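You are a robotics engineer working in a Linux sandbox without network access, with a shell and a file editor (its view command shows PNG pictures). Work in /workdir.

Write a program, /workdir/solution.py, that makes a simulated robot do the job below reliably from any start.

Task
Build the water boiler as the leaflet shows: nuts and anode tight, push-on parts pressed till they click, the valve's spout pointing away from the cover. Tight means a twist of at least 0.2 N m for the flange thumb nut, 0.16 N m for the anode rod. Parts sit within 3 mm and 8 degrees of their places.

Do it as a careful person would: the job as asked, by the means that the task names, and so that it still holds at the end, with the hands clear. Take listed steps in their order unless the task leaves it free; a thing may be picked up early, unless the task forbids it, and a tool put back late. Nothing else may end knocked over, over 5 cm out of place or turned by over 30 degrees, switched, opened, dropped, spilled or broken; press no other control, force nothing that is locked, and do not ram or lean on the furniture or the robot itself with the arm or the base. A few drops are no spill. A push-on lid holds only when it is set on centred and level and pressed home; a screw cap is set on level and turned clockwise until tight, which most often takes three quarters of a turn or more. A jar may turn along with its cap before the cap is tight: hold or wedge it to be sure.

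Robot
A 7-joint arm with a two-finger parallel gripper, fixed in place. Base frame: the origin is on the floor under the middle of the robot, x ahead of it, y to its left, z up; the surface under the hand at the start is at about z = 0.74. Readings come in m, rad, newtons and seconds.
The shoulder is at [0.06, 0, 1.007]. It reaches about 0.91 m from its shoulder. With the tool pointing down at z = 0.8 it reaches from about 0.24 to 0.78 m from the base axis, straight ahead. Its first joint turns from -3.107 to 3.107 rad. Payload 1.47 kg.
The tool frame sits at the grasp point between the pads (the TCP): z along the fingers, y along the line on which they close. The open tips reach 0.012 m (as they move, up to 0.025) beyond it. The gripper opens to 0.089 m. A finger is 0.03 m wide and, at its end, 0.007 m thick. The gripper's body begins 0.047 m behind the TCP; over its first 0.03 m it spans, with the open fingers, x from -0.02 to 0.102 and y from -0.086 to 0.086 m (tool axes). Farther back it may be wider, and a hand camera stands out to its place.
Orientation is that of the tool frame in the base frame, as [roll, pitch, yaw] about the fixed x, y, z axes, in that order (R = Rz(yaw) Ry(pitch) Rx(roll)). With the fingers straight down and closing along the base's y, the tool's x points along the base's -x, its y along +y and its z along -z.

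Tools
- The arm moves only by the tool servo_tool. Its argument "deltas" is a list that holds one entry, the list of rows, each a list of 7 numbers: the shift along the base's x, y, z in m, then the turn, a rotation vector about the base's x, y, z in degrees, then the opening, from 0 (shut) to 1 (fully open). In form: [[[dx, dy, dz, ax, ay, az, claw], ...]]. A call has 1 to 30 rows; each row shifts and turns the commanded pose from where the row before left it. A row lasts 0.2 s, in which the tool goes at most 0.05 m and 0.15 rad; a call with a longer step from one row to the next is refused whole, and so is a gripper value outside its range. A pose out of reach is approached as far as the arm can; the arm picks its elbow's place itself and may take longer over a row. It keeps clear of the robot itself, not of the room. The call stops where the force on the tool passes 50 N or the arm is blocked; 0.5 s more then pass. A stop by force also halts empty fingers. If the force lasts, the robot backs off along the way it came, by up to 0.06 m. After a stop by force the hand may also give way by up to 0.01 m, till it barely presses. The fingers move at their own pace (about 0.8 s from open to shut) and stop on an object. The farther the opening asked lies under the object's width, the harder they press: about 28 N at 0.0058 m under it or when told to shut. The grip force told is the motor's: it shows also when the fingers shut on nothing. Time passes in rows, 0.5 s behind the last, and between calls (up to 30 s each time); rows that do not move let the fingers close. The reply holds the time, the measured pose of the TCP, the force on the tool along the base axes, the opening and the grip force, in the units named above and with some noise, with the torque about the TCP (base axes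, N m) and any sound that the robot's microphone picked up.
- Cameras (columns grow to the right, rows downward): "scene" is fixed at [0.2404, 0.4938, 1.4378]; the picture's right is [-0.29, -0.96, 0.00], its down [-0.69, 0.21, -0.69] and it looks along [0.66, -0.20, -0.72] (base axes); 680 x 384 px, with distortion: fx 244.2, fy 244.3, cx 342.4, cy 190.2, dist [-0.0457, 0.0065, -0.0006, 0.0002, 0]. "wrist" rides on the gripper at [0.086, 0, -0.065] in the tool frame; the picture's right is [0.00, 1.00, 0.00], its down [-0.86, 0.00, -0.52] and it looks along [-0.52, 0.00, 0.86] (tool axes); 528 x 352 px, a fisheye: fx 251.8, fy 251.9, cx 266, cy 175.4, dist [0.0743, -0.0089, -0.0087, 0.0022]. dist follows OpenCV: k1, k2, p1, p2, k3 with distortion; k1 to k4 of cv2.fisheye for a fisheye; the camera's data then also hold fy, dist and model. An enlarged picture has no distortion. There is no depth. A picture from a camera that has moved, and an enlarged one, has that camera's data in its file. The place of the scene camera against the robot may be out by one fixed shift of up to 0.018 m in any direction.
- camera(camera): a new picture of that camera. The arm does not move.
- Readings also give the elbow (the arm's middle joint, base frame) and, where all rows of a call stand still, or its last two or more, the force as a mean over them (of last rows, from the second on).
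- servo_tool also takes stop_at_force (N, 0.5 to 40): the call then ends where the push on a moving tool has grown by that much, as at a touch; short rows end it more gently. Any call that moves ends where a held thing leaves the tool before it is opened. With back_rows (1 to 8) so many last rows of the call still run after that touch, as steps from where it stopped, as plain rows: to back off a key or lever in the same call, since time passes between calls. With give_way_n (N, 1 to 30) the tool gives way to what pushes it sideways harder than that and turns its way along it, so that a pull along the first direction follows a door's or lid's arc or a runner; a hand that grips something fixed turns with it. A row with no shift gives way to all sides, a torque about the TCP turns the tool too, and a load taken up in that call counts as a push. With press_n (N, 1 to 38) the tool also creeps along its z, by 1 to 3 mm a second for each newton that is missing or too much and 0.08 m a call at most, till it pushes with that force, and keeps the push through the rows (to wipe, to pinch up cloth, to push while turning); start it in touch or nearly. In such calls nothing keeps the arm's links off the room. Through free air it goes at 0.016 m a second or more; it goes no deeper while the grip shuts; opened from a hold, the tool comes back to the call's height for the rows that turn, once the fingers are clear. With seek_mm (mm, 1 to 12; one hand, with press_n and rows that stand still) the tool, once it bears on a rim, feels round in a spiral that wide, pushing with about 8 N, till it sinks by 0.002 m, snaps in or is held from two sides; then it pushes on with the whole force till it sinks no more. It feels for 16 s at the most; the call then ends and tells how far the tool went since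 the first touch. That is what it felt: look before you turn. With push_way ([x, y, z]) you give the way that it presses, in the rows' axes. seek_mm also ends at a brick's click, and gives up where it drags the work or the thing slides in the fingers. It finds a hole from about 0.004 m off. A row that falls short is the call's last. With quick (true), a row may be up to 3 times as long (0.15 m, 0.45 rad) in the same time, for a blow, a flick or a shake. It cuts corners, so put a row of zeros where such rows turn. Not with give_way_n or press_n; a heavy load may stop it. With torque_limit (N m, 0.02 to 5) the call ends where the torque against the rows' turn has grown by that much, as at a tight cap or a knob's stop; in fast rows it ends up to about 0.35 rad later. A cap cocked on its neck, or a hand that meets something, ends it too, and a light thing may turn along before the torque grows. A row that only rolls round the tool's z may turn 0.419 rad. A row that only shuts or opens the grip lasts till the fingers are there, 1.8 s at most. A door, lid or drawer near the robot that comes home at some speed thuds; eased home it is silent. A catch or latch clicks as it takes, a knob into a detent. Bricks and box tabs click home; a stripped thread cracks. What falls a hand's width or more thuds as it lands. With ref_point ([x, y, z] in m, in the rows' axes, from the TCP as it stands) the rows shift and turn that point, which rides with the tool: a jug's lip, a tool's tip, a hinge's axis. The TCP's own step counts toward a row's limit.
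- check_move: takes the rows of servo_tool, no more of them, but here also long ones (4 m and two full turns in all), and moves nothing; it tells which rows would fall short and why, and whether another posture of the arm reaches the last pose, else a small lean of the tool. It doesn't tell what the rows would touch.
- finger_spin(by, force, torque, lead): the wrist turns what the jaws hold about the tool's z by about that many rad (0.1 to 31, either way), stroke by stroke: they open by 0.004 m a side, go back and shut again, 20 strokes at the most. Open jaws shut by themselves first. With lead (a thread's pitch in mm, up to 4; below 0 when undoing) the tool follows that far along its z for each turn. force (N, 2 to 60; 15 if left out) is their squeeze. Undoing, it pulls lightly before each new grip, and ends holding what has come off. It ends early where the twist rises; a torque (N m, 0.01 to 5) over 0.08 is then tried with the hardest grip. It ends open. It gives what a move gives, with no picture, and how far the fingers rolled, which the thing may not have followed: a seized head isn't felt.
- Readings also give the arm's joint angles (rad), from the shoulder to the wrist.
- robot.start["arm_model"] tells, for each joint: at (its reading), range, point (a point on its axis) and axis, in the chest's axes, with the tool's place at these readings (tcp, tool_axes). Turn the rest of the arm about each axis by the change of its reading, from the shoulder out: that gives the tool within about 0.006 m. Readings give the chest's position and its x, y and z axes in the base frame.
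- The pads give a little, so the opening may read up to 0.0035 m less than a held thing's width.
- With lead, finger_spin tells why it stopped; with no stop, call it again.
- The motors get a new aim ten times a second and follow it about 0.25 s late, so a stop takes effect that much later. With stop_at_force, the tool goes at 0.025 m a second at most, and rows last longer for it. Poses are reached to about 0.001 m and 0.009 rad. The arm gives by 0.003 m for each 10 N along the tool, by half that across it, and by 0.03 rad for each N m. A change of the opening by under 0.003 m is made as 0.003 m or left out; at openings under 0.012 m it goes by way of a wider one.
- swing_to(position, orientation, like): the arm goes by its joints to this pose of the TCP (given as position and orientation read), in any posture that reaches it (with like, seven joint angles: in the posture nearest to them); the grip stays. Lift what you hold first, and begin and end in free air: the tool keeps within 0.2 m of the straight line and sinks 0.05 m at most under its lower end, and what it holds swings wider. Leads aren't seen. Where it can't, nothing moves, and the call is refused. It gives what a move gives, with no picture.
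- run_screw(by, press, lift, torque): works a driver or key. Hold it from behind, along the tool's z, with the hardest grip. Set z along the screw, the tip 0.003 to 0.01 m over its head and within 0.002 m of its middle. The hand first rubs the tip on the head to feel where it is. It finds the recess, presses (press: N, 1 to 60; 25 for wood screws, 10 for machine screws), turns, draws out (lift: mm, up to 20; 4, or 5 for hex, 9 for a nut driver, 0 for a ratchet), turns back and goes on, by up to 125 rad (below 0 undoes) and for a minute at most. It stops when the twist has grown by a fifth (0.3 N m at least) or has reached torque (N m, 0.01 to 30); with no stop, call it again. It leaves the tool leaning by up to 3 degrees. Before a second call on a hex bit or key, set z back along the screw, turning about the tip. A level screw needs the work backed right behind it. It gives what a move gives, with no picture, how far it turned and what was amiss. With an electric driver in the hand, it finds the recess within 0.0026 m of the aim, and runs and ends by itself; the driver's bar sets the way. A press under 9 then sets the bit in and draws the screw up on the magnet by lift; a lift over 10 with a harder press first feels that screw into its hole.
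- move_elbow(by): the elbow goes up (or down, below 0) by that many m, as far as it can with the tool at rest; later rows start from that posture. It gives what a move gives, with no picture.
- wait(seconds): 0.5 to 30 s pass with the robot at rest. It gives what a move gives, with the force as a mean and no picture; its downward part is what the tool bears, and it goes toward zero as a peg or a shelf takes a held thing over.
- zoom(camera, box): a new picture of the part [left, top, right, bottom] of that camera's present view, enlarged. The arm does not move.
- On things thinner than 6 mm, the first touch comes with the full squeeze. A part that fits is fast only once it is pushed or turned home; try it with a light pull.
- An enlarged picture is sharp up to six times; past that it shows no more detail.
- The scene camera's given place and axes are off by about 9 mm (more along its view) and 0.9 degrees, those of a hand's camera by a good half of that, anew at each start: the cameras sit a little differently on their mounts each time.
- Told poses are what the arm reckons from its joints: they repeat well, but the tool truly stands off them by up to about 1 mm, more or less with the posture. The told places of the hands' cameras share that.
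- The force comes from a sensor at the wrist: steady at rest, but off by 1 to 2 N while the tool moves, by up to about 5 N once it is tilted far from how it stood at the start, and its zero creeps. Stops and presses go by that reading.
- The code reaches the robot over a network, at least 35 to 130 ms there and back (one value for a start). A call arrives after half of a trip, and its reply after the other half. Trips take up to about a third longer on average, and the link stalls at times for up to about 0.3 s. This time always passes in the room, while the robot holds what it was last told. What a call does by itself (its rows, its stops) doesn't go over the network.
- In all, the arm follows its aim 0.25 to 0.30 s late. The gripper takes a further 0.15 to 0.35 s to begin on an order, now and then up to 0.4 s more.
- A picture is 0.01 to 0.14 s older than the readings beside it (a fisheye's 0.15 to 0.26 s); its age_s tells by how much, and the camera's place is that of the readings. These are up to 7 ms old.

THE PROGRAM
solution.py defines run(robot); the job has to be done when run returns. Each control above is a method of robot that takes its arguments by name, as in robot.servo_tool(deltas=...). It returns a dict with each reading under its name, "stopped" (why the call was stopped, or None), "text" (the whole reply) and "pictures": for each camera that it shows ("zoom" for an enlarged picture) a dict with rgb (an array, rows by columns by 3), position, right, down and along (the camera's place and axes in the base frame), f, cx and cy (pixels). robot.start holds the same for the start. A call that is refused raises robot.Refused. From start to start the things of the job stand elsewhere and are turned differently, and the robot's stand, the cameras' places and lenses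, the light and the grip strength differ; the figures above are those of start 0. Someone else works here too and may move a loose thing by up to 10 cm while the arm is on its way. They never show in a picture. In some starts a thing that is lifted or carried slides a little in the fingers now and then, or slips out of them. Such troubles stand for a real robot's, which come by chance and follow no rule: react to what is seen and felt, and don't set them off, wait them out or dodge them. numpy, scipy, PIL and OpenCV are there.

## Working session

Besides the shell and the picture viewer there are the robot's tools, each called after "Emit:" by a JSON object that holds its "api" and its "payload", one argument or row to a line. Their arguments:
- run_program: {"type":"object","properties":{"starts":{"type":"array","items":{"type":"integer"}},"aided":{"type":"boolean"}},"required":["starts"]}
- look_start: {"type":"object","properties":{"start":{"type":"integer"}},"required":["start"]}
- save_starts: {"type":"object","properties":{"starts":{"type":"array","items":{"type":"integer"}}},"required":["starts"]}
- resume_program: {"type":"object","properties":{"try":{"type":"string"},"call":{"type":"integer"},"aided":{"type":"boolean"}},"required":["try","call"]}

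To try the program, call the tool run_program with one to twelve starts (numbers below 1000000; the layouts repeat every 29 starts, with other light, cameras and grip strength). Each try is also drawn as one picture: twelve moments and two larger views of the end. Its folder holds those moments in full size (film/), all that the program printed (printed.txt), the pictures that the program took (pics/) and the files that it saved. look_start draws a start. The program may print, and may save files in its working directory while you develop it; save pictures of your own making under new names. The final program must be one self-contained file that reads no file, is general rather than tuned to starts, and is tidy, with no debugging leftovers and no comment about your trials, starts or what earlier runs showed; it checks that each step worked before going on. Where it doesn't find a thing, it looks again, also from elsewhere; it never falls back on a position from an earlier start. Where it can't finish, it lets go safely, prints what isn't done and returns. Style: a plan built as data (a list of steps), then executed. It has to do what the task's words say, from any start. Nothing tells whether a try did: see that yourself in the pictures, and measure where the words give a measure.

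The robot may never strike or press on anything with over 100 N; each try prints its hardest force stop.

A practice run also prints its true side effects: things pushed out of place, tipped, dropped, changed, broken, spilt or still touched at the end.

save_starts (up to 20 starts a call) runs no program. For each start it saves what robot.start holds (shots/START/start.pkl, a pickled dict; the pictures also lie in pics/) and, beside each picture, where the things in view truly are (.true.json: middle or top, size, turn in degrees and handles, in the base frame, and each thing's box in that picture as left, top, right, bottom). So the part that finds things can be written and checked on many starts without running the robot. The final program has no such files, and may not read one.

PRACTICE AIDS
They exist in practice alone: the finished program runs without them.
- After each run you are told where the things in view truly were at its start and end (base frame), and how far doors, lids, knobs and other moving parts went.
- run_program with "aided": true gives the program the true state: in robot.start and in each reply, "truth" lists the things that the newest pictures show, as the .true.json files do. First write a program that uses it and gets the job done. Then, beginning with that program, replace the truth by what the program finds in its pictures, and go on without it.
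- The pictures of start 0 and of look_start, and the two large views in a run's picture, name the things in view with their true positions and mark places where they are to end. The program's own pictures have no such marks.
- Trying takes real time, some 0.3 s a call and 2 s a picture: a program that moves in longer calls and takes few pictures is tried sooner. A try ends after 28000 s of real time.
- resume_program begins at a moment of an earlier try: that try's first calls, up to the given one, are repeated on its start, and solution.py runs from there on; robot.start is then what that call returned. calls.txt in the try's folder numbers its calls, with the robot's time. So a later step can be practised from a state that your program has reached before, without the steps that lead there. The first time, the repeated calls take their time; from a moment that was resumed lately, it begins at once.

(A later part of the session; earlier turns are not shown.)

View /workdir/v/a.png

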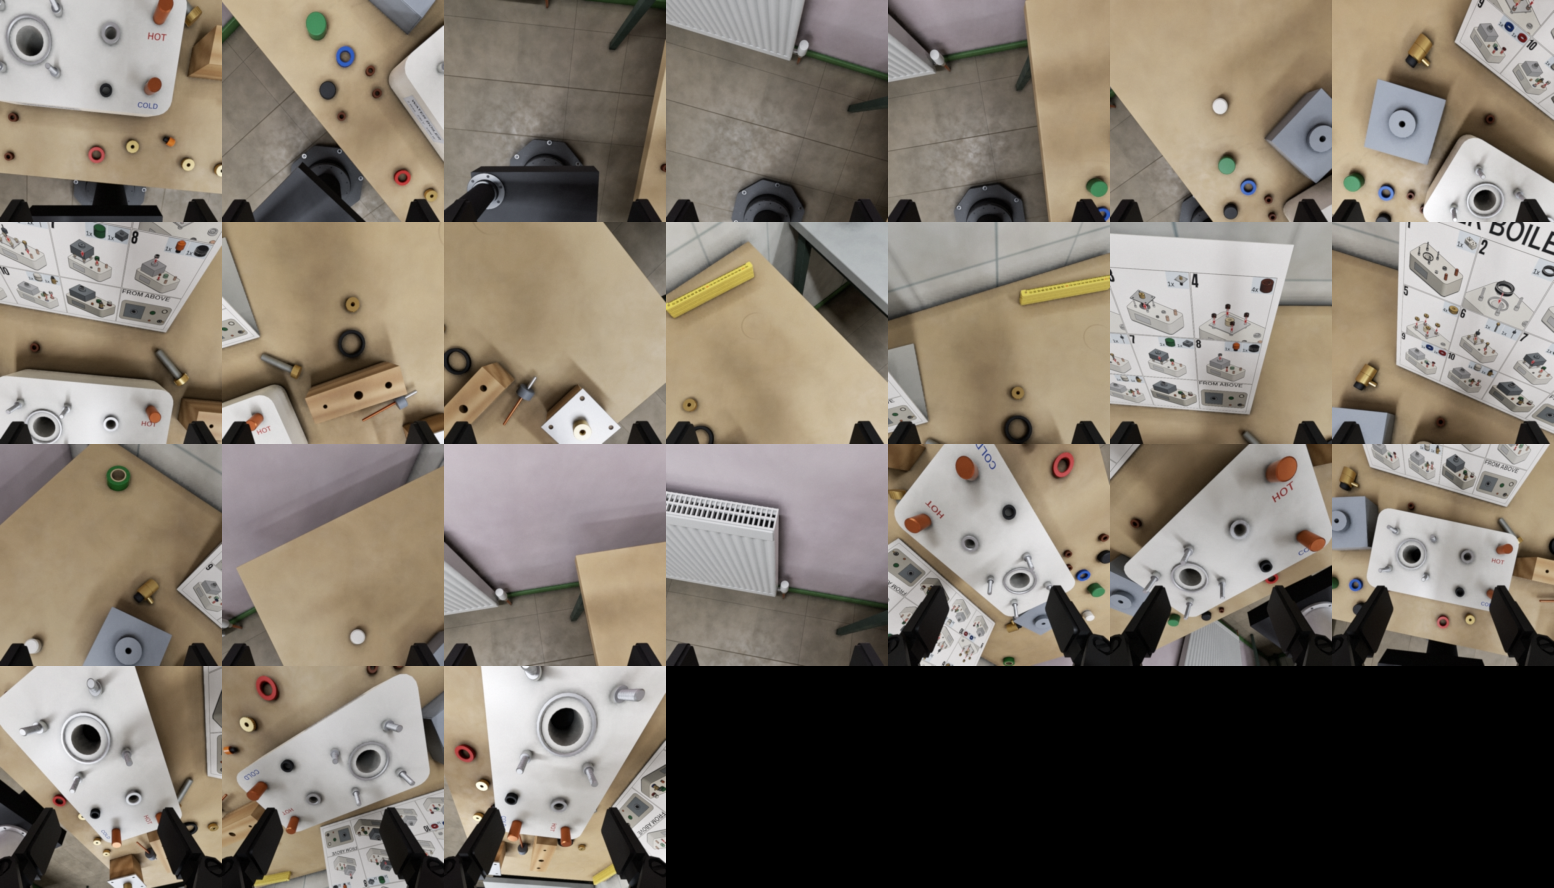

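```bash
cd /workdir && grep -h -i -E "refused|no ik|stopped" runs/010_start*/printed.txt | cut -c1-400; head -c 600 runs/010_start7/calls.txt
python3 - <<'EOF'
import re
s=open('/workdir/ex/devrun.py').read()
s=s.replace('''class Spy:''','''_log=open('log.txt','w',buffering=1); _print=print
def print(*a,**k): _print(*a,**k,file=_log)
class Spy:''').replace("'joints allow','chest')","'joints allow','chest','mean force')")
open('/workdir/ex/devrun.py','w').write(s)
EOF
```

```text
  [1] swing_to REFUSED it found no way there; nothing moved
no ik [0.2144 0.4227 1.1   ]
  [1] swing_to REFUSED it found no way there; nothing moved
no ik [ 0.0624 -0.45    1.1   ]
  [1] swing_to REFUSED it found no way there; nothing moved
no ik [0.0636 0.45   1.1   ]
  [1] swing_to REFUSED it found no way there; nothing moved
no ik [ 0.3142 -0.3713  1.1   ]
1 3.5 s swing_to
2 4.3 s servo_tool
3 4.4 s zoom
4 6.1 s swing_to
5 6.9 s servo_tool
6 6.9 s zoom
7 8.6 s swing_to
8 9.4 s servo_tool
9 9.4 s zoom
10 11.5 s swing_to
11 12.3 s servo_tool
12 12.3 s zoom
13 14.4 s swing_to
14 16.0 s servo_tool
15 16.1 s zoom
16 18.3 s swing_to
17 19.9 s servo_tool
18 19.9 s zoom
19 21.7 s swing_to
20 22.5 s servo_tool
21 22.5 s zoom
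22 24.0 s swing_to
23 24.8 s servo_tool
24 24.8 s zoom
25 26.5 s swing_to
26 27.3 s servo_tool
27 27.4 s zoom
28 29.5 s swing_to
29 31.1 s servo_tool
30 31.1 s zoom
31 32.8 s swing_to
32 33.5 s servo_tool
33 33.6 s zoom
34 34.8 s swi
```

```bash
cd /workdir && python3 - <<'EOF'
s=open('ex/x1.py').read()
lib=s[:s.index('def run(robot):')]
lib=lib.replace("a.fingers(w-squeeze); print","a.fingers(w-squeeze); print")
open('ex/xlib.py','w').write(lib)
EOF
cat > ex/x2.py <<'EOF'
def run(robot):
    R,a=setup(robot)
    P=standing_at(.6781,-.1327,.7385); G=shift(*apply(P,[0,0,.006]))@hand_down(89*DEG)@shift(z=-tip_depth(.052))
    a.fingers(.074); sw(a,shift(z=.2)@G); a.line(G); R.verbose=True
    for w in (.054,.050,.046,.042,.036):
        a.fingers(w); a.look(ball(P[:3,3],.045))
        if a.reply['finger_force']>15: break
    a.fingers(.07); a.fingers(.051); up(a,.85); a.look(ball(apply(a.pose,[0,0,.02]),.045))
    print('calls',R.n)
EOF
cat > mk.sh <<'EOF'
#!/bin/bash
cd /workdir; cat src/*.py ex/devrun.py "$@" > solution.py && python3 -m py_compile solution.py
EOF
chmod +x mk.sh; ./mk.sh ex/xlib.py ex/x2.py
```

```text
(no output)
```

Emit:
{"api": "run_program", "payload": {
  "starts": [0],
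  "aided": true
}}

```text
start 0: the program ran to its end; ended at 23 s after 17 calls; force stops 0; side effects: boiler gasket is still touched; picture: runs/011_start0/film.png
truly, at the start (base frame, m): boiler tank middle [0.505, 0.05, 0.812], turned -91.0 degrees; flange gasket middle [0.679, -0.133, 0.746], turned -87.0 degrees; heating element middle [0.356, -0.414, 0.794], turned -85.0 degrees; insulating bush middle [0.342, 0.352, 0.746], turned -173.0 degrees; insulating bush middle [0.531, 0.25, 0.746], turned 11.0 degrees; insulating bush middle [0.414, 0.47, 0.746], turned 83.0 degrees; insulating bush middle [0.309, 0.188, 0.746], turned -112.0 degrees; red pipe collar middle [0.334, 0.093, 0.745], turned 51.0 degrees; blue pipe collar middle [0.533, 0.489, 0.745], turned -131.0 degrees; flange thumb nut middle [0.298, -0.116, 0.747], turned 12.0 degrees; flange thumb nut middle [0.354, -0.178, 0.747], turned -82.0 degrees; flange thumb nut middle [0.65, -0.362, 0.747], turned 51.0 degrees; rod thermostat middle [0.651, -0.004, 0.759], turned 74.0 degrees; terminal cover middle [0.729, 0.37, 0.779], turned 119.0 degrees; thermostat knob middle [0.595, 0.521, 0.749], turned -94.0 degrees; anode rod middle [0.269, -0.249, 0.749], turned -129.0 degrees
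truly, at the end (base frame, m): boiler tank middle [0.505, 0.05, 0.812], turned -91.0 degrees; flange gasket middle [0.678, -0.133, 0.829], turned -86.0 degrees; heating element middle [0.356, -0.414, 0.794], turned -85.0 degrees; insulating bush middle [0.342, 0.352, 0.746], turned -173.0 degrees; insulating bush middle [0.531, 0.25, 0.746], turned 11.0 degrees; insulating bush middle [0.414, 0.47, 0.746], turned 83.0 degrees; insulating bush middle [0.309, 0.188, 0.746], turned -112.0 degrees; red pipe collar middle [0.334, 0.093, 0.745], turned 51.0 degrees; blue pipe collar middle [0.533, 0.489, 0.745], turned -131.0 degrees; flange thumb nut middle [0.298, -0.116, 0.747], turned 12.0 degrees; flange thumb nut middle [0.6, -0.201, 0.747], turned 171.0 degrees; flange thumb nut middle [0.354, -0.178, 0.747], turned -82.0 degrees; flange thumb nut middle [0.65, -0.362, 0.747], turned 51.0 degrees; rod thermostat middle [0.651, -0.004, 0.759], turned 74.0 degrees; terminal cover middle [0.729, 0.37, 0.779], turned 119.0 degrees; thermostat knob middle [0.595, 0.521, 0.749], turned -94.0 degrees
```

```bash
cd /workdir && cat runs/011_start0/log.txt | cut -c1-250; ./m.sh 011 3 .6 1 6
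```

```text
  [4] servo_tool {} t 10.7 p [0.6784, -0.1324, 0.7669] f [-0.5, 0.0, 0.9] tq [0.0, -0.08, -0.01] w 0.0543 0.7 |  
  [6] servo_tool {} t 12.7 p [0.6781, -0.1322, 0.767] f [-0.7, 0.0, 1.2] tq [0.02, -0.05, 0.0] w 0.0496 3.4 |  
  [8] servo_tool {} t 14.5 p [0.6777, -0.1321, 0.7667] f [-0.3, 0.3, 0.1] tq [-0.05, -0.04, -0.02] w 0.046 3.0 |  
  [10] servo_tool {} t 15.8 p [0.678, -0.1322, 0.7674] f [0.3, 0.0, 0.9] tq [-0.03, -0.06, 0.0] w 0.042 5.2 | stopped in row 1: the held thing left the tool; the commanded pose is now the measured one 
  [12] servo_tool {} t 17.8 p [0.6779, -0.1323, 0.7678] f [0.3, 0.0, 0.7] tq [-0.01, -0.04, -0.01] w 0.0384 9.3 |  
  [14] servo_tool {} t 19.3 p [0.6779, -0.1322, 0.7677] f [0.0, 0.1, 0.0] tq [-0.02, 0.0, -0.02] w 0.0705 0.1 |  
  [15] servo_tool {} t 20.9 p [0.678, -0.1323, 0.7682] f [-0.6, -0.1, 2.3] tq [0.01, -0.02, 0.0] w 0.0503 1.8 |  
  [16] servo_tool {} t 22.5 p [0.6779, -0.1323, 0.8506] f [-0.2, 0.4, -0.1] tq [-0.06, -0.02, 0.0] w 0.0503 1.5 |  
calls 17
```

View /workdir/v/a.png

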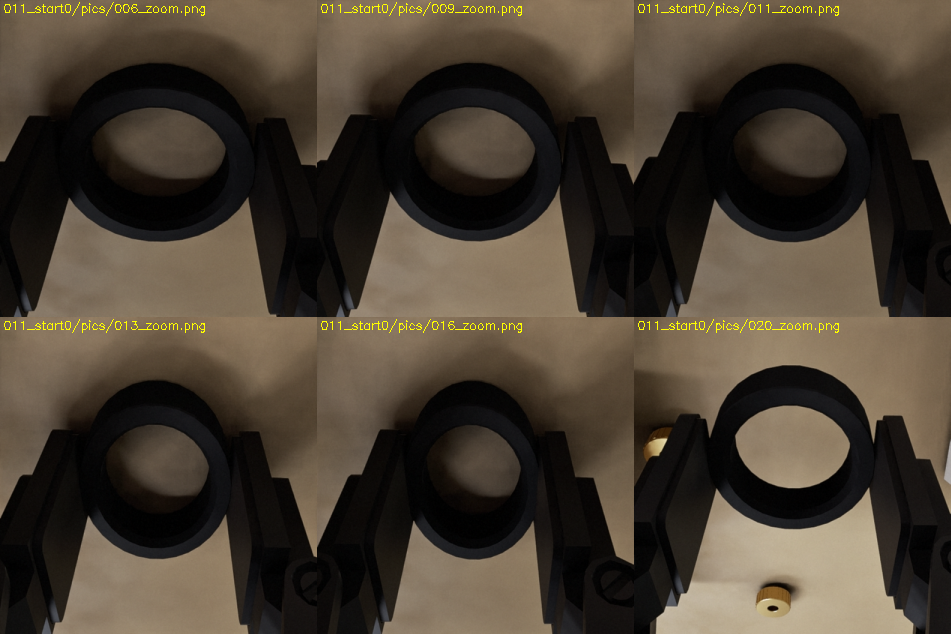

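```bash
cd /workdir && python3 - <<'EOF'
s=open('src/10_solids.py').read()
s=s.replace("""        self.back = inverse(self.place)
        self.corners = np.array(outline""","""        self.back = np.linalg.inv(self.place)
        self.corners = np.array(outline""")
open('src/10_solids.py','w').write(s)
EOF
cat > ex/x3.py <<'EOF'
def scene(R,point,h=40):
    s=R.start['pictures']['scene']; X=np.array([s['right'],s['down'],s['along']])@(point-s['position']); u=X[:2]/X[2]*s['f']+[s['cx'],s['cy']]; R.zoom(camera='scene',box=[float(v) for v in(u[0]-1.5*h,u[1]-h,u[0]+1.5*h,u[1]+h)])
def run(robot):
    R,a=setup(robot)
    g=pick(R,a,'gasket',standing_at(.679,-.133,.74,89*DEG),89*DEG,29,8,squeeze=.011)
    round_=SHAPES['gasket']; SHAPES['gasket']=Shape(tube("black",21.5,28.9,0,12,np.diag([1,.815,1,1])))
    T,g,tool=over(R,a,'gasket',g,FLANGE,106,89*DEG); feel(a,T,g,tool,99); a.fingers(.066); a.line(shift(z=.05)@a.aim); SHAPES['gasket']=round_; inspect(R,a,'gasket',T,FLANGE,100); up(a)
    print('calls',R.n)
    E=standing_at(.356,-.414,.746,-85*DEG); a.fingers(.0887)
    for yaw in(-120,-40,60):
        sw(a,shift(*apply(E,[0,0,.06]))@hand_down(yaw*DEG,-15*DEG)@shift(*-apply(a.mount,[0,-.03,.24]))); a.rows([np.zeros(6)]); a.look(ball(apply(E,[0,0,.05]),.09))
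    g=pick(R,a,'element',E,5*DEG,17,78,play=(3,3,1,0,0,2)); up(a,1.06)
    g,p=inhand(R,a,'element',g,(2,1,2,1,2,3))
    T,g,tool=over(R,a,'element',g,FLANGE,150,-1*DEG,fixed=np.pi/2)
    scene(R,a.pose[:3,3]-[0,0,.07])
    a.line(tool(80)); print('foot',foot(a,T,g)); g,p=inhand(R,a,'element',g,(1,1,1,1,1,1)); a.enlarge([88,0,440,352]); R.camera(camera='wrist'); tr(R,'element',E[:3,3]); print('yaw',heading((a.pose@g)[:3,0])/DEG,heading(T[:3,0])/DEG)
    print('calls',R.n)
    feel(a,T,g,tool,35,10); a.fingers(.05); a.line(shift(z=.05)@a.aim); R.camera(camera='wrist'); E=inspect(R,a,'element',T,FLANGE,41); up(a)
    print('calls',R.n)
EOF
./mk.sh ex/xlib.py ex/x3.py
```

```text
(no output)
```

Emit:
{"api": "run_program", "payload": {
  "starts": [0],
  "aided": true
}}

```text
start 0: the program ran to its end; ended at 71 s after 54 calls; force stops 0; side effects: none; picture: runs/012_start0/film.png
truly, at the start (base frame, m): boiler tank middle [0.505, 0.05, 0.812], turned -91.0 degrees; flange gasket middle [0.679, -0.133, 0.746], turned -87.0 degrees; heating element middle [0.356, -0.414, 0.794], turned -85.0 degrees; insulating bush middle [0.342, 0.352, 0.746], turned -173.0 degrees; insulating bush middle [0.531, 0.25, 0.746], turned 11.0 degrees; insulating bush middle [0.414, 0.47, 0.746], turned 83.0 degrees; insulating bush middle [0.309, 0.188, 0.746], turned -112.0 degrees; red pipe collar middle [0.334, 0.093, 0.745], turned 51.0 degrees; blue pipe collar middle [0.533, 0.489, 0.745], turned -131.0 degrees; flange thumb nut middle [0.298, -0.116, 0.747], turned 12.0 degrees; flange thumb nut middle [0.354, -0.178, 0.747], turned -82.0 degrees; flange thumb nut middle [0.65, -0.362, 0.747], turned 51.0 degrees; rod thermostat middle [0.651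, -0.004, 0.759], turned 74.0 degrees; terminal cover middle [0.729, 0.37, 0.779], turned 119.0 degrees; thermostat knob middle [0.595, 0.521, 0.749], turned -94.0 degrees; anode rod middle [0.269, -0.249, 0.749], turned -129.0 degrees
truly, at the end (base frame, m): boiler tank middle [0.505, 0.05, 0.812], turned -91.0 degrees; heating element middle [0.507, 0.121, 0.831], turned -92.0 degrees; insulating bush middle [0.342, 0.352, 0.746], turned -173.0 degrees; insulating bush middle [0.531, 0.25, 0.746], turned 11.0 degrees; insulating bush middle [0.414, 0.47, 0.746], turned 83.0 degrees; insulating bush middle [0.309, 0.188, 0.746], turned -112.0 degrees; red pipe collar middle [0.334, 0.093, 0.745], turned 51.0 degrees; blue pipe collar middle [0.533, 0.489, 0.745], turned -131.0 degrees; flange thumb nut middle [0.298, -0.116, 0.747], turned 12.0 degrees; flange thumb nut middle [0.6, -0.201, 0.747], turned 171.0 degrees; flange thumb nut middle [0.354, -0.178, 0.747], turned -82.0 degrees; flange thumb nut middle [0.65, -0.362, 0.747], turned 51.0 degrees; rod thermostat middle [0.651, -0.004, 0.759], turned 74.0 degrees; terminal cover middle [0.729, 0.37, 0.779], turned 119.0 degrees; thermostat knob middle [0.595, 0.521, 0.749], turned -94.0 degrees; anode rod middle [0.269, -0.249, 0.749], turned -129.0 degrees
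```

```bash
cd /workdir && cat runs/012_start0/log.txt | cut -c1-250; ./m.sh 012 5 .55 2 14
```

```text
gasket seen [ 0.6783 -0.1329  0.7387] 0.8186820378863282
   width 0.0481 2.5 [-0.1 -0.1  2.7]
   in hand d [ 1.2709 -0.0836 -1.3026] [ 0.2754 -1.3177 -0.0147] 0.58 pic 12
   tank [ 0.0289 -0.1227 -0.6263] 0.62
   foot [-70.    0.4 100.6] f [-0.2  0.2  2.3]
   after gasket [-68.7639  -0.144   99.6722] [0.0029 0.0213 0.9998] 0.89 pic 17
   truth flange gasket [0.507, 0.119, 0.846] [0.058, 0.058, 0.012] -87.0 0 [0.84, 0.852]
calls 18
element seen [ 0.3552 -0.4136  0.7439] 0.8567827569305404
   width 0.034 27.3 [0.2 1.  0.1]
   in hand d [ 1.372  -0.8932 -0.5404] [ 0.0778  0.0639 -0.2272] 0.83 pic 39
   in hand d [-0.0719 -0.0068  4.4538] [-0.2563 -0.1909 -0.0038] 0.74 pic 42
   tank [-0.1052  0.1562  0.4441] 0.85
foot [-69.4579  -0.369   79.7424]
   in hand d [-0.2979 -0.5846  0.1405] [0.6297 0.1335 0.5706] 0.68 pic 46
   truth heating element [0.506, 0.121, 0.87] [0.112, 0.112, 0.094] -92.0 1 [0.821, 0.918]
yaw -92.21794333467322 -91.4718078920528
calls 48
  [49] servo_tool {'stop_at_force': 10} t 66.2 p [0.5059, 0.1205, 0.8874] f [-0.1, -0.1, -4.5] tq [0.01, 0.04, -0.01] w 0.034 27.9 | stopped in row 9: the force on the tool changed by as much as was asked; the commanded pose now lies on the row's lin
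   foot [-70.4   0.6  40.6] f [-0.1 -0.1 -4.5]
   after element [-69.1895   0.8719  41.0583] [-0.0034  0.0118  0.9999] 0.71 pic 53
   truth heating element [0.507, 0.121, 0.831] [0.112, 0.112, 0.094] -92.0 0 [0.783, 0.878]
calls 54
```

View /workdir/v/a.png

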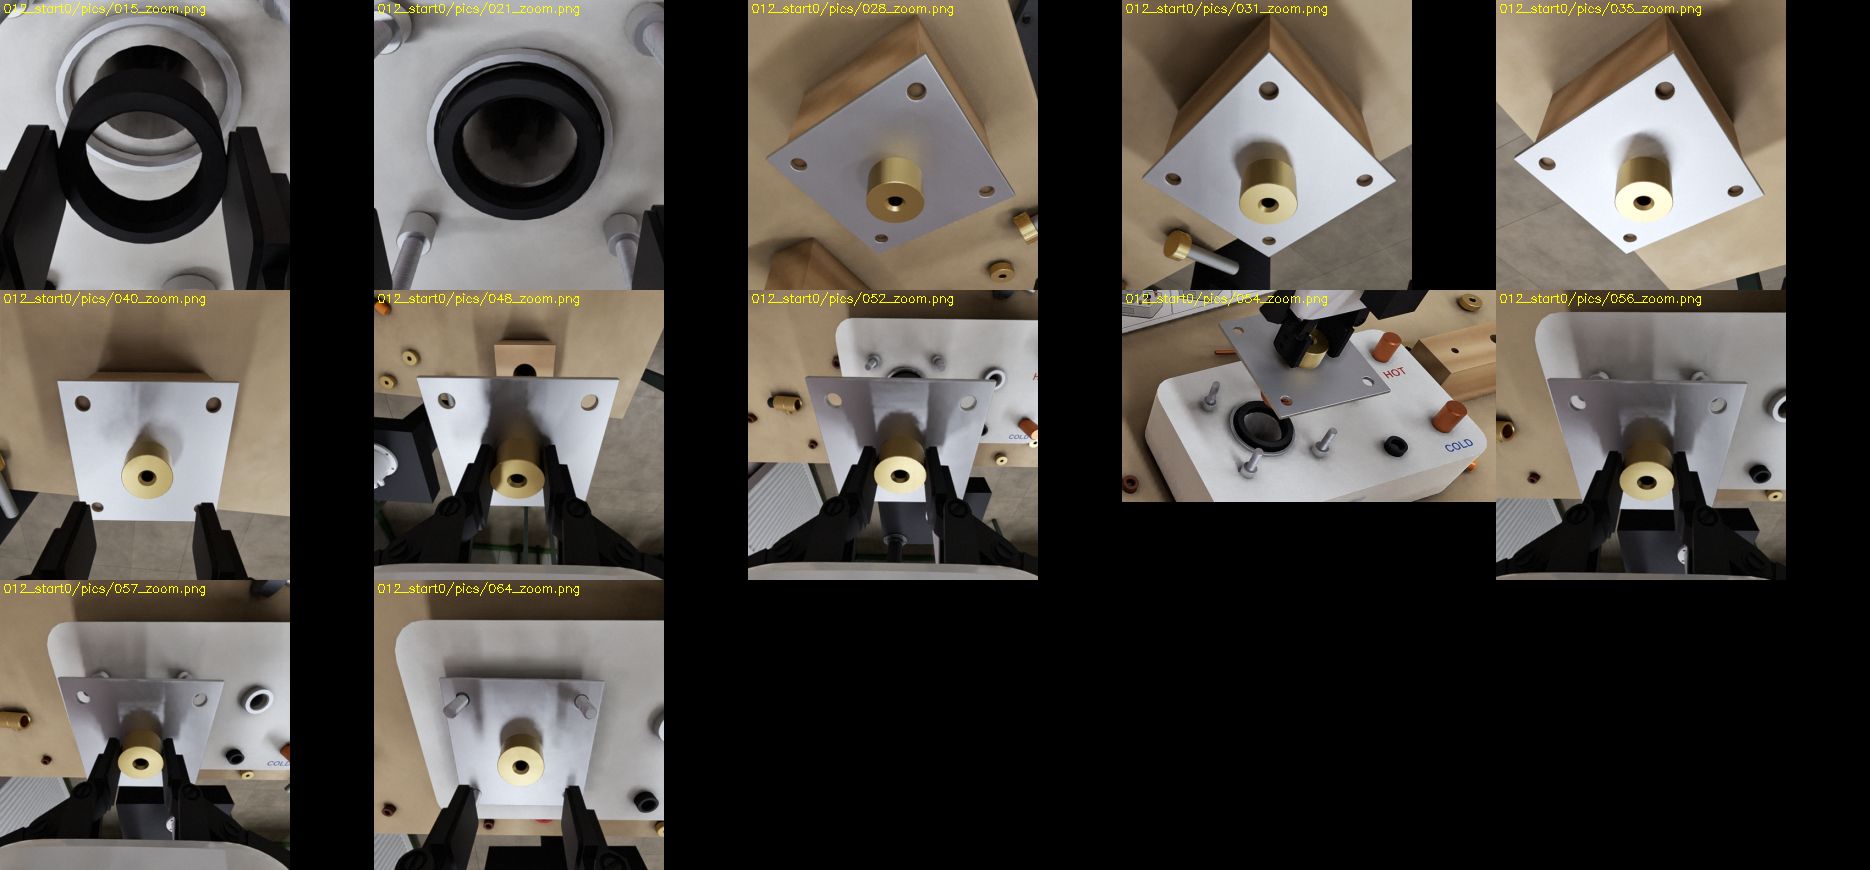

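```bash
cd /workdir && cat > ex/dims_el.py <<'EOF'
exec(open('/workdir/dev.py').read())
M=pickle.load(open('mount0.pkl','rb')); Z=zooms('012'); P=[load(Z[i],M,w) for i,w in((3,.0887),(4,.0887),(5,.0887),(6,.05))]
def make(h,t,top,rb,rh,rc,b,rbh,s,sz):
    return Shape(Block("steel",(-h,-h,t),(h,h,top)),rod("brass",rb,top+.15,94),hole(rh,94.1),hole(rc,94,None,'brass2'),*[hole(rbh,top,at(x/42*b,y/42*b)) for x,y in BOLT_SQUARE],Block('wood',(-s,-s,sz),(s,s,68.8)))
E=standing_at(.3552,-.4136,.7455,-85*DEG)
d,po,_=fit_dims(make,dict(h=56,t=69,top=72,rb=17,rh=3.8,rc=6,b=42,rbh=4.8,s=50,sz=-6),[],[(p,0) for p in P],[E],[2,2,2,1,1,1],M,0,spreads=(4,3,2,1.5,1.2,1,1))
print(po[0][:3,3]); mont([draw(p,[(make(**d),po[0])]) for p in P[:3]],'v/a.png',3)
EOF
rm -f v/a.png; python3 ex/dims_el.py; tail -3 runs/012_start0/calls.txt
cat > ex/x4.py <<'EOF'
def run(robot):
    R,a=setup(robot); o=[(SHAPES['element'],T0@at(*FLANGE,43))]
    g=pick(R,a,'bush',standing_at(.309,.188),40*DEG,9,3)
    T,g,tool=over(R,a,'bush',g,STUDS[0],145,-46*DEG,o); feel(a,T,g,tool,110); a.fingers(.028); a.line(shift(z=.05)@a.aim); inspect(R,a,'bush',T,STUDS[0],116,o); up(a)
    g=pick(R,a,'nut',standing_at(.354,-.178),-30*DEG,13.3,4)
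    T,g,tool=over(R,a,'nut',g,STUDS[0],145,-46*DEG,o); feel(a,T,g,tool,125); R.verbose=True; print('calls',R.n)
    for k in range(6):
        a.call('finger_spin',by=6.3,lead=1.25,torque=.3); print('   foot',foot(a,T,g),a.joints); a.lose_aim(); a.opening=a.width
        if 'twist' in a.reply['text'] : break
    R.camera(camera='wrist'); inspect(R,a,'nut',T,STUDS[0],foot(a,T,g)[2],o)
    print('calls',R.n)
EOF
./mk.sh ex/xlib.py ex/x4.py
```

```text
{'h': 55.9, 't': 71.6, 'top': 71.89, 'rb': 16.82, 'rh': 3.52, 'rc': 5.91, 'b': 42.02, 'rbh': 4.81, 's': 49.79, 'sz': -7.09} rms [0.57 0.53 0.36 0.32]
[ 0.356  -0.4135  0.7467]
52 69.0 s camera
53 69.0 s zoom
54 70.7 s servo_tool
```

Emit:
{"api": "resume_program", "payload": {
  "try": "012_start0",
  "call": 54,
  "aided": true
}}

```text
start 0: the program ran to its end; ended at 293 s after 40 calls; force stops 0; side effects: none; picture: runs/013_start0/film.png
truly, at the start (base frame, m): boiler tank middle [0.505, 0.05, 0.812], turned -91.0 degrees; flange gasket middle [0.679, -0.133, 0.746], turned -87.0 degrees; heating element middle [0.356, -0.414, 0.794], turned -85.0 degrees; insulating bush middle [0.342, 0.352, 0.746], turned -173.0 degrees; insulating bush middle [0.531, 0.25, 0.746], turned 11.0 degrees; insulating bush middle [0.414, 0.47, 0.746], turned 83.0 degrees; insulating bush middle [0.309, 0.188, 0.746], turned -112.0 degrees; red pipe collar middle [0.334, 0.093, 0.745], turned 51.0 degrees; blue pipe collar middle [0.533, 0.489, 0.745], turned -131.0 degrees; flange thumb nut middle [0.298, -0.116, 0.747], turned 12.0 degrees; flange thumb nut middle [0.354, -0.178, 0.747], turned -82.0 degrees; flange thumb nut middle [0.65, -0.362, 0.747], turned 51.0 degrees; rod thermostat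 middle [0.651, -0.004, 0.759], turned 74.0 degrees; terminal cover middle [0.729, 0.37, 0.779], turned 119.0 degrees; thermostat knob middle [0.595, 0.521, 0.749], turned -94.0 degrees; anode rod middle [0.269, -0.249, 0.749], turned -129.0 degrees
truly, at the end (base frame, m): boiler tank middle [0.505, 0.05, 0.812], turned -91.0 degrees; heating element middle [0.507, 0.121, 0.831], turned -92.0 degrees; insulating bush middle [0.342, 0.352, 0.746], turned -173.0 degrees; insulating bush middle [0.531, 0.25, 0.746], turned 11.0 degrees; insulating bush middle [0.414, 0.47, 0.746], turned 83.0 degrees; insulating bush middle [0.465, 0.163, 0.862], turned 146.0 degrees; red pipe collar middle [0.334, 0.093, 0.745], turned 51.0 degrees; blue pipe collar middle [0.533, 0.489, 0.745], turned -131.0 degrees; flange thumb nut middle [0.298, -0.116, 0.747], turned 12.0 degrees; flange thumb nut middle [0.465, 0.163, 0.875], turned -97.0 degrees; rod thermostat middle [0.651, -0.004, 0.759], turned 74.0 degrees; terminal cover middle [0.729, 0.37, 0.779], turned 119.0 degrees; thermostat knob middle [0.595, 0.521, 0.749], turned -94.0 degrees; anode rod middle [0.269, -0.249, 0.749], turned -129.0 degrees; anode cap middle [0.365, 0.217, 0.753], turned 92.0 degrees; safety valve middle [0.447, 0.375, 0.752], turned 174.0 degrees
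```

```bash
cd /workdir && ls runs; cat runs/013*/log.txt | cut -c1-420
```

```text
002_start1
004_start0
005_start0
006_start0
007_start0
008_start0
009_start0
010_start0
010_start10
010_start21
010_start7
011_start0
012_start0
013_start0
bush seen [0.3091 0.1887 0.7396] 0.811299272238257
   width 0.0181 21.4 [-0.2  0.2  0.2]
   in hand d [-1.9876 -0.5121  2.1824] [ 0.0795  1.6379 -0.0015] 0.95 pic 12
   tank [ 0.0657 -0.8894  0.3806] 0.88
  [14] servo_tool {'stop_at_force': 6} t 91.5 p [0.4675, 0.1612, 0.9115] f [-0.1, 0.1, 0.1] tq [-0.03, -0.02, -0.01] w 0.0181 21.2 | stopped in row 4: the force on the tool changed by as much as was asked; the commanded pose now lies on the row's line, as far along as the tool got 
   foot [-112.7  -41.4  140.2] f [-0.1  0.1  0.1]
   after bush [-112.225   -43.0862  114.539 ] [ 0.0088 -0.0094  0.9999] 0.95 pic 17
   truth insulating bush [0.465, 0.163, 0.862] [0.018, 0.018, 0.012] 146.0 0 [0.856, 0.868]
nut seen [ 0.3528 -0.1778  0.7384] 0.7035025217110056
   width 0.0268 28.0 [-0.3  0.4 -0.1]
   in hand d [-0.0058 -0.2763 -0.3386] [-0.6479 -1.7472  0.0306] 0.58 pic 30
   tank [ 1.0362 -0.1193  0.6692] 0.85
  [32] servo_tool {'stop_at_force': 6} t 118.5 p [0.465, 0.1638, 0.9101] f [-0.2, 0.2, -0.6] tq [-0.04, -0.02, -0.01] w 0.0264 27.3 | stopped in row 4: the force on the tool changed by as much as was asked; the commanded pose now lies on the row's line, as far along as the tool got 
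   foot [-112.2  -42.3  140.7] f [-0.2  0.2 -0.6]
calls 32
  [33] finger_spin {'by': 6.3, 'lead': 1.25, 'torque': 0.3} t 146.4 p [0.4645, 0.1635, 0.9087] f [0.2, -0.1, -0.1] tq [0.01, 0.02, -0.02] w 0.0405 0.2 | fingers rolled: 6.301 / strokes: 3 
   foot [-111.8647  -42.8459  139.2848] [ 0.262 -0.052  0.131  2.283 -0.021  0.892  1.23 ]
  [34] finger_spin {'by': 6.3, 'lead': 1.25, 'torque': 0.3} t 175.9 p [0.4649, 0.1635, 0.9081] f [-0.2, 0.5, 0.1] tq [-0.08, -0.04, -0.01] w 0.0391 0.2 | fingers rolled: 6.301 / strokes: 3 
   foot [-111.5769  -42.6194  138.6821] [ 0.222 -0.045  0.173  2.272 -0.028  0.902  1.255]
  [35] finger_spin {'by': 6.3, 'lead': 1.25, 'torque': 0.3} t 204.1 p [0.4653, 0.1633, 0.9065] f [0.0, 0.1, 0.0] tq [-0.02, 0.0, -0.02] w 0.0391 0.0 | fingers rolled: 6.301 / strokes: 3 
   foot [-111.2325  -42.3751  137.0808] [ 0.197 -0.037  0.197  2.267 -0.031  0.906  1.278]
  [36] finger_spin {'by': 6.3, 'lead': 1.25, 'torque': 0.3} t 233.3 p [0.4658, 0.1633, 0.9045] f [-0.4, 0.2, 0.3] tq [-0.03, -0.08, 0.0] w 0.0391 0.0 | fingers rolled: 6.301 / strokes: 3 
   foot [-111.0126  -41.9185  135.0856] [ 0.185 -0.03   0.213  2.264 -0.04   0.908  1.306]
  [37] finger_spin {'by': 6.3, 'lead': 1.25, 'torque': 0.3} t 262.8 p [0.4653, 0.1644, 0.9028] f [-0.1, 0.3, -0.1] tq [-0.06, -0.03, -0.01] w 0.0391 0.0 | fingers rolled: 6.301 / strokes: 3 
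   foot [-111.8365  -42.8076  133.3881] [ 0.178 -0.017  0.223  2.251 -0.045  0.923  1.332]
  [38] finger_spin {'by': 6.3, 'lead': 1.25, 'torque': 0.3} t 292.4 p [0.4651, 0.1647, 0.9015] f [-0.3, 0.2, -0.2] tq [-0.03, -0.07, -0.02] w 0.0391 0.0 | fingers rolled: 6.301 / strokes: 3 
   foot [-111.9179  -43.1536  132.0955] [ 0.18  -0.009  0.225  2.244 -0.054  0.93   1.356]
   after nut [-111.7307  -42.9298  127.1953] [-0.0141  0.0162  0.9998] 0.7 pic 40
   truth flange thumb nut [0.465, 0.163, 0.875] [0.027, 0.027, 0.014] -97.0 0 [0.868, 0.882]
calls 40
```

```bash
cd /workdir && tail -2 runs/013_start0/calls.txt; python3 - <<'EOF'
s=open('src/20_parts.py').read()
s=s.replace('''Block("steel", (-56, -56, 71), (56, 56, 74)), rod("copper", 17, 0, 70.8), rod("brass", 17, 74.15, 94),
        hole(3.8, 94), *[hole(4.8, 74, at(*bolt)) for bolt in BOLT_SQUARE]),''','''Block("steel", (-56, -56, 69.3), (56, 56, 72.3)), rod("copper", 17, 0, 69.1), rod("brass", 16.9, 72.45, 94.3),
        hole(3.7, 94.3), *[hole(4.8, 72.3, at(*bolt)) for bolt in BOLT_SQUARE]),''')
s=s.replace('Block("wood", (-50, -50, 0), (50, 50, 76)), hole(20, 76)','Block("wood", (-50, -50, 0), (50, 50, 75)), hole(20, 75)')
open('src/20_parts.py','w').write(s)
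EOF
cat > ex/x5.py <<'EOF'
def spin(R,a,T,g,name,**k):
    a.call('finger_spin',**k); print('   foot',foot(a,T,g),a.joints); a.lose_aim(); a.opening=a.width; st=a.stopped; R.camera(camera='wrist'); tr(R,name,a.pose[:3,3]); return st
def run(robot):
    R,a=setup(robot); o=[(SHAPES['element'],T0@at(*FLANGE,43))]; R.verbose=True
    a.line(shift(z=-.003)@a.aim)
    for k in range(3):
        if spin(R,a,T0,shift(z=.029),'nut',by=6.3,lead=2,torque=.3): break
    up(a); R.verbose=False
    g=pick(R,a,'bush',standing_at(.342,.352),40*DEG,9,3)
    T,g,tool=over(R,a,'bush',g,STUDS[1],145,134*DEG,o); feel(a,T,g,tool,110,3); R.verbose=True; a.rows([np.zeros(6)]*10,press_n=8,give_way_n=2) ; print('   foot',foot(a,T,g)); a.lose_aim(); R.verbose=False; a.fingers(.028); a.line(shift(z=.05)@a.aim); inspect(R,a,'bush',T,STUDS[1],116,o); up(a)
    g=pick(R,a,'nut',standing_at(.298,-.116),-30*DEG,13.3,4)
    T,g,tool=over(R,a,'nut',g,STUDS[1],145,44*DEG,o);  R.verbose=True; a.rows([np.zeros(6)]*10,press_n=8,seek_mm=3); print('   foot',foot(a,T,g)); print('calls',R.n); R.camera(camera='wrist'); tr(R,'nut',a.pose[:3,3])
    for by in (2,6.3,6.3,31,10):
        if spin(R,a,T,g,'nut',by=by,lead=2,torque=.3): break
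    print('calls',R.n)
EOF
./mk.sh ex/xlib.py ex/x5.py
```

```text
93 292.4 s camera
94 292.5 s zoom
```

Emit:
{"api": "resume_program", "payload": {
  "try": "013_start0",
  "call": 94,
  "aided": true
}}

```text
start 0: the program ran to its end; ended at 554 s after 48 calls; force stops 0; side effects: boiler nut on the floor; picture: runs/014_start0/film.png
truly, at the start (base frame, m): boiler tank middle [0.505, 0.05, 0.812], turned -91.0 degrees; flange gasket middle [0.679, -0.133, 0.746], turned -87.0 degrees; heating element middle [0.356, -0.414, 0.794], turned -85.0 degrees; insulating bush middle [0.342, 0.352, 0.746], turned -173.0 degrees; insulating bush middle [0.531, 0.25, 0.746], turned 11.0 degrees; insulating bush middle [0.414, 0.47, 0.746], turned 83.0 degrees; insulating bush middle [0.309, 0.188, 0.746], turned -112.0 degrees; red pipe collar middle [0.334, 0.093, 0.745], turned 51.0 degrees; blue pipe collar middle [0.533, 0.489, 0.745], turned -131.0 degrees; flange thumb nut middle [0.298, -0.116, 0.747], turned 12.0 degrees; flange thumb nut middle [0.354, -0.178, 0.747], turned -82.0 degrees; flange thumb nut middle [0.65, -0.362, 0.747], turned 51.0 degrees; rod thermostat middle [0.651, -0.004, 0.759], turned 74.0 degrees; terminal cover middle [0.729, 0.37, 0.779], turned 119.0 degrees; thermostat knob middle [0.595, 0.521, 0.749], turned -94.0 degrees; anode rod middle [0.269, -0.249, 0.749], turned -129.0 degrees
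truly, at the end (base frame, m): boiler tank middle [0.505, 0.051, 0.812], turned -91.0 degrees; heating element middle [0.506, 0.121, 0.831], turned -92.0 degrees; insulating bush middle [0.547, 0.079, 0.862], turned -88.0 degrees; insulating bush middle [0.531, 0.25, 0.746], turned 11.0 degrees; insulating bush middle [0.414, 0.47, 0.746], turned 83.0 degrees; insulating bush middle [0.465, 0.163, 0.862], turned 149.0 degrees; red pipe collar middle [0.334, 0.093, 0.745], turned 51.0 degrees; blue pipe collar middle [0.533, 0.489, 0.745], turned -131.0 degrees; flange thumb nut middle [0.547, 0.078, 0.875], turned 80.0 degrees; flange thumb nut middle [0.65, -0.362, 0.747], turned 51.0 degrees; rod thermostat middle [0.651, -0.004, 0.759], turned 74.0 degrees; terminal cover middle [0.729, 0.37, 0.779], turned 119.0 degrees; thermostat knob middle [0.595, 0.521, 0.749], turned -94.0 degrees; anode rod middle [0.269, -0.249, 0.749], turned -129.0 degrees; anode cap middle [0.365, 0.217, 0.753], turned 92.0 degrees; safety valve middle [0.447, 0.375, 0.752], turned 174.0 degrees
```

```bash
cd /workdir; cat runs/014*/log.txt | cut -c1-520
```

```text
  [1] servo_tool {} t 298.3 p [0.4633, 0.1618, 0.8942] f [-1.7, -0.3, 4.8] tq [-0.04, 0.05, -0.02] w 0.0156 0.5 |  
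  [2] finger_spin {'by': 6.3, 'lead': 2, 'torque': 0.3} t 324.9 p [0.4623, 0.162, 0.8949] f [-0.4, 0.4, -0.2] tq [-0.07, -0.08, -0.03] w 0.0156 0.0 | fingers rolled: 2.077 / strokes: 3 / stopped: it turns too hard, or the strokes slip, at about 0.18 N m 
   foot [-111.8232  -40.9328  126.2122] [ 0.197 -0.115  0.187  2.433  0.023  0.675  0.358]
   truth flange thumb nut [0.298, -0.116, 0.747] [0.027, 0.027, 0.014] 12.0 0 [0.74, 0.754]
  [4] servo_tool {} t 326.9 p [0.4628, 0.1617, 1.0302] f [-0.4, 0.3, -0.2] tq [-0.04, -0.07, -0.03] w 0.0156 0.0 |  
bush seen [0.342  0.3527 0.7393] 0.8153425749450763
   width 0.0181 19.4 [-0.4 -0.1  0.3]
   in hand d [-2.6487 -0.2681  2.2098] [ 0.5445 -1.5749  0.0255] 0.94 pic 16
   tank [-1.4378  0.4337 -0.4811] 0.79
  [18] servo_tool {'stop_at_force': 3} t 348.9 p [0.546, 0.0803, 0.9122] f [-0.1, 0.6, 0.2] tq [-0.1, -0.03, -0.02] w 0.0181 18.7 | stopped in row 4: the force on the tool changed by as much as was asked; the commanded pose now lies on the row's line, as far along as the tool got 
   foot [-28.7  42.6 141.7] f [-0.1  0.6  0.2]
  [19] servo_tool {'press_n': 8, 'give_way_n': 2} t 351.5 p [0.547, 0.0799, 0.912] f [0.5, 0.6, 6.6] tq [-0.09, -0.04, -0.02] w 0.0181 18.9 |  
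   foot [-28.4477  43.7809 141.4573]
   after bush [-28.91    46.0437 117.8136] [-0.0489 -0.0408  0.998 ] 0.28 pic 22
   truth insulating bush [0.546, 0.081, 0.885] [0.018, 0.018, 0.012] -89.0 43 [0.873, 0.896]
nut seen [ 0.2977 -0.1154  0.7387] 0.6606310530015352
   width 0.0264 27.2 [-0.2  0.5 -0.1]
   in hand d [-0.3213 -0.68    0.0169] [-0.0033  0.1959 -0.0116] 0.58 pic 35
   tank [-1.029   0.2063 -0.502 ] 0.69
  [37] servo_tool {'press_n': 8, 'seek_mm': 3} t 385.7 p [0.546, 0.0773, 0.9027] f [-0.9, 0.5, 0.6] tq [-0.03, -0.09, -0.02] w 0.026 27.3 | the tool went since the first touch: [-0.001, -0.0001, -0.0176] / stopped in row 10: it sank and bears again, or is held from two sides; the commanded pose is now the measured one 
   foot [-27.4552  41.818  133.6883]
calls 37
   truth flange thumb nut [0.547, 0.078, 0.882] [0.027, 0.027, 0.014] 88.0 0 [0.875, 0.889]
  [39] finger_spin {'by': 2, 'lead': 2, 'torque': 0.3} t 393.5 p [0.5463, 0.0782, 0.9023] f [-0.1, 0.6, 0.0] tq [-0.09, -0.03, -0.02] w 0.0391 0.0 | fingers rolled: 2.007 / strokes: 2 
   foot [-28.0381  42.7655 133.3058] [ 0.204  0.133 -0.044  2.08   0.     0.908  1.393]
   truth flange thumb nut [0.547, 0.078, 0.882] [0.027, 0.027, 0.014] -26.0 0 [0.875, 0.889]
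  [41] finger_spin {'by': 6.3, 'lead': 2, 'torque': 0.3} t 422.7 p [0.5454, 0.0787, 0.901] f [0.1, 0.4, 0.0] tq [-0.05, 0.01, -0.03] w 0.0391 0.1 | fingers rolled: 6.301 / strokes: 3 
   foot [-28.4095  42.0469 132.0112] [ 0.188  0.129 -0.024  2.091 -0.009  0.897  1.419]
   truth flange thumb nut [0.547, 0.078, 0.881] [0.027, 0.027, 0.014] -27.0 0 [0.874, 0.888]
  [43] finger_spin {'by': 6.3, 'lead': 2, 'torque': 0.3} t 451.6 p [0.5462, 0.0787, 0.8996] f [0.1, 0.1, -0.2] tq [-0.01, 0.01, -0.03] w 0.0401 0.1 | fingers rolled: 6.301 / strokes: 3 
   foot [-28.2899  42.9793 130.6205] [ 0.183  0.129 -0.017  2.094 -0.017  0.887  1.447]
   truth flange thumb nut [0.547, 0.078, 0.88] [0.027, 0.027, 0.014] -28.0 0 [0.873, 0.887]
  [45] finger_spin {'by': 31, 'lead': 2, 'torque': 0.3} t 516.5 p [0.5462, 0.0776, 0.8946] f [0.0, 0.4, -0.4] tq [-0.06, 0.0, -0.04] w 0.0401 0.0 | fingers rolled: 16.93 / strokes: 6 
   foot [-26.6322  42.3369 125.6042] [ 0.26   0.147 -0.099  2.086 -0.003  0.895  2.658]
   truth flange thumb nut [0.547, 0.078, 0.876] [0.027, 0.027, 0.014] 82.0 0 [0.869, 0.883]
  [47] finger_spin {'by': 10, 'lead': 2, 'torque': 0.3} t 553.5 p [0.5471, 0.0779, 0.893] f [0.0, 0.0, -0.3] tq [0.0, 0.01, -0.03] w 0.0391 0.0 | fingers rolled: 5.376 / strokes: 4 / stopped: the twist at the wrist rose to the torque asked for 
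   foot [-27.1079  43.2359 124.0033] [ 0.197  0.159 -0.031  2.072 -0.021  0.906  1.649]
   truth flange thumb nut [0.547, 0.078, 0.875] [0.027, 0.027, 0.014] 80.0 0 [0.868, 0.882]
calls 48
```

```bash
cd /workdir
python3 - <<'EOF'
s=open('/workdir/ex/s1.py').read()
s=s.replace("((.33,(-45,0,45,90)),(.6,(100,75,50,25,0,-25,-50)),(.8,(-45,-25,-5,15,35,55,75,95)))","((.38,(-50,-14,22,58,94)),(.6,(100,75,50,25,0,-25,-50)),(.76,(-40,-14,12,38,64,90)))")
s=s[:s.index("    az=heading(np.array(robot.start['pictures']")]+"    pickle.dump(D,open('survey.pkl','wb'))\n"
s=s.replace("((-140,0,.22),(-50,0,.2),(0,30,.27),(50,0,.2),(140,0,.22),(90,-5,.18))","((-140,0,.24),(-50,0,.22),(0,25,.27),(50,0,.22),(140,0,.24))").replace("[0,0,d]","[0,-.2*d,d]").replace("[100,0,432,332]","[116,0,416,300]")
open('/workdir/ex/s1.py','w').write(s)
EOF
./mk.sh ex/s1.py
```

```text
(no output)
```

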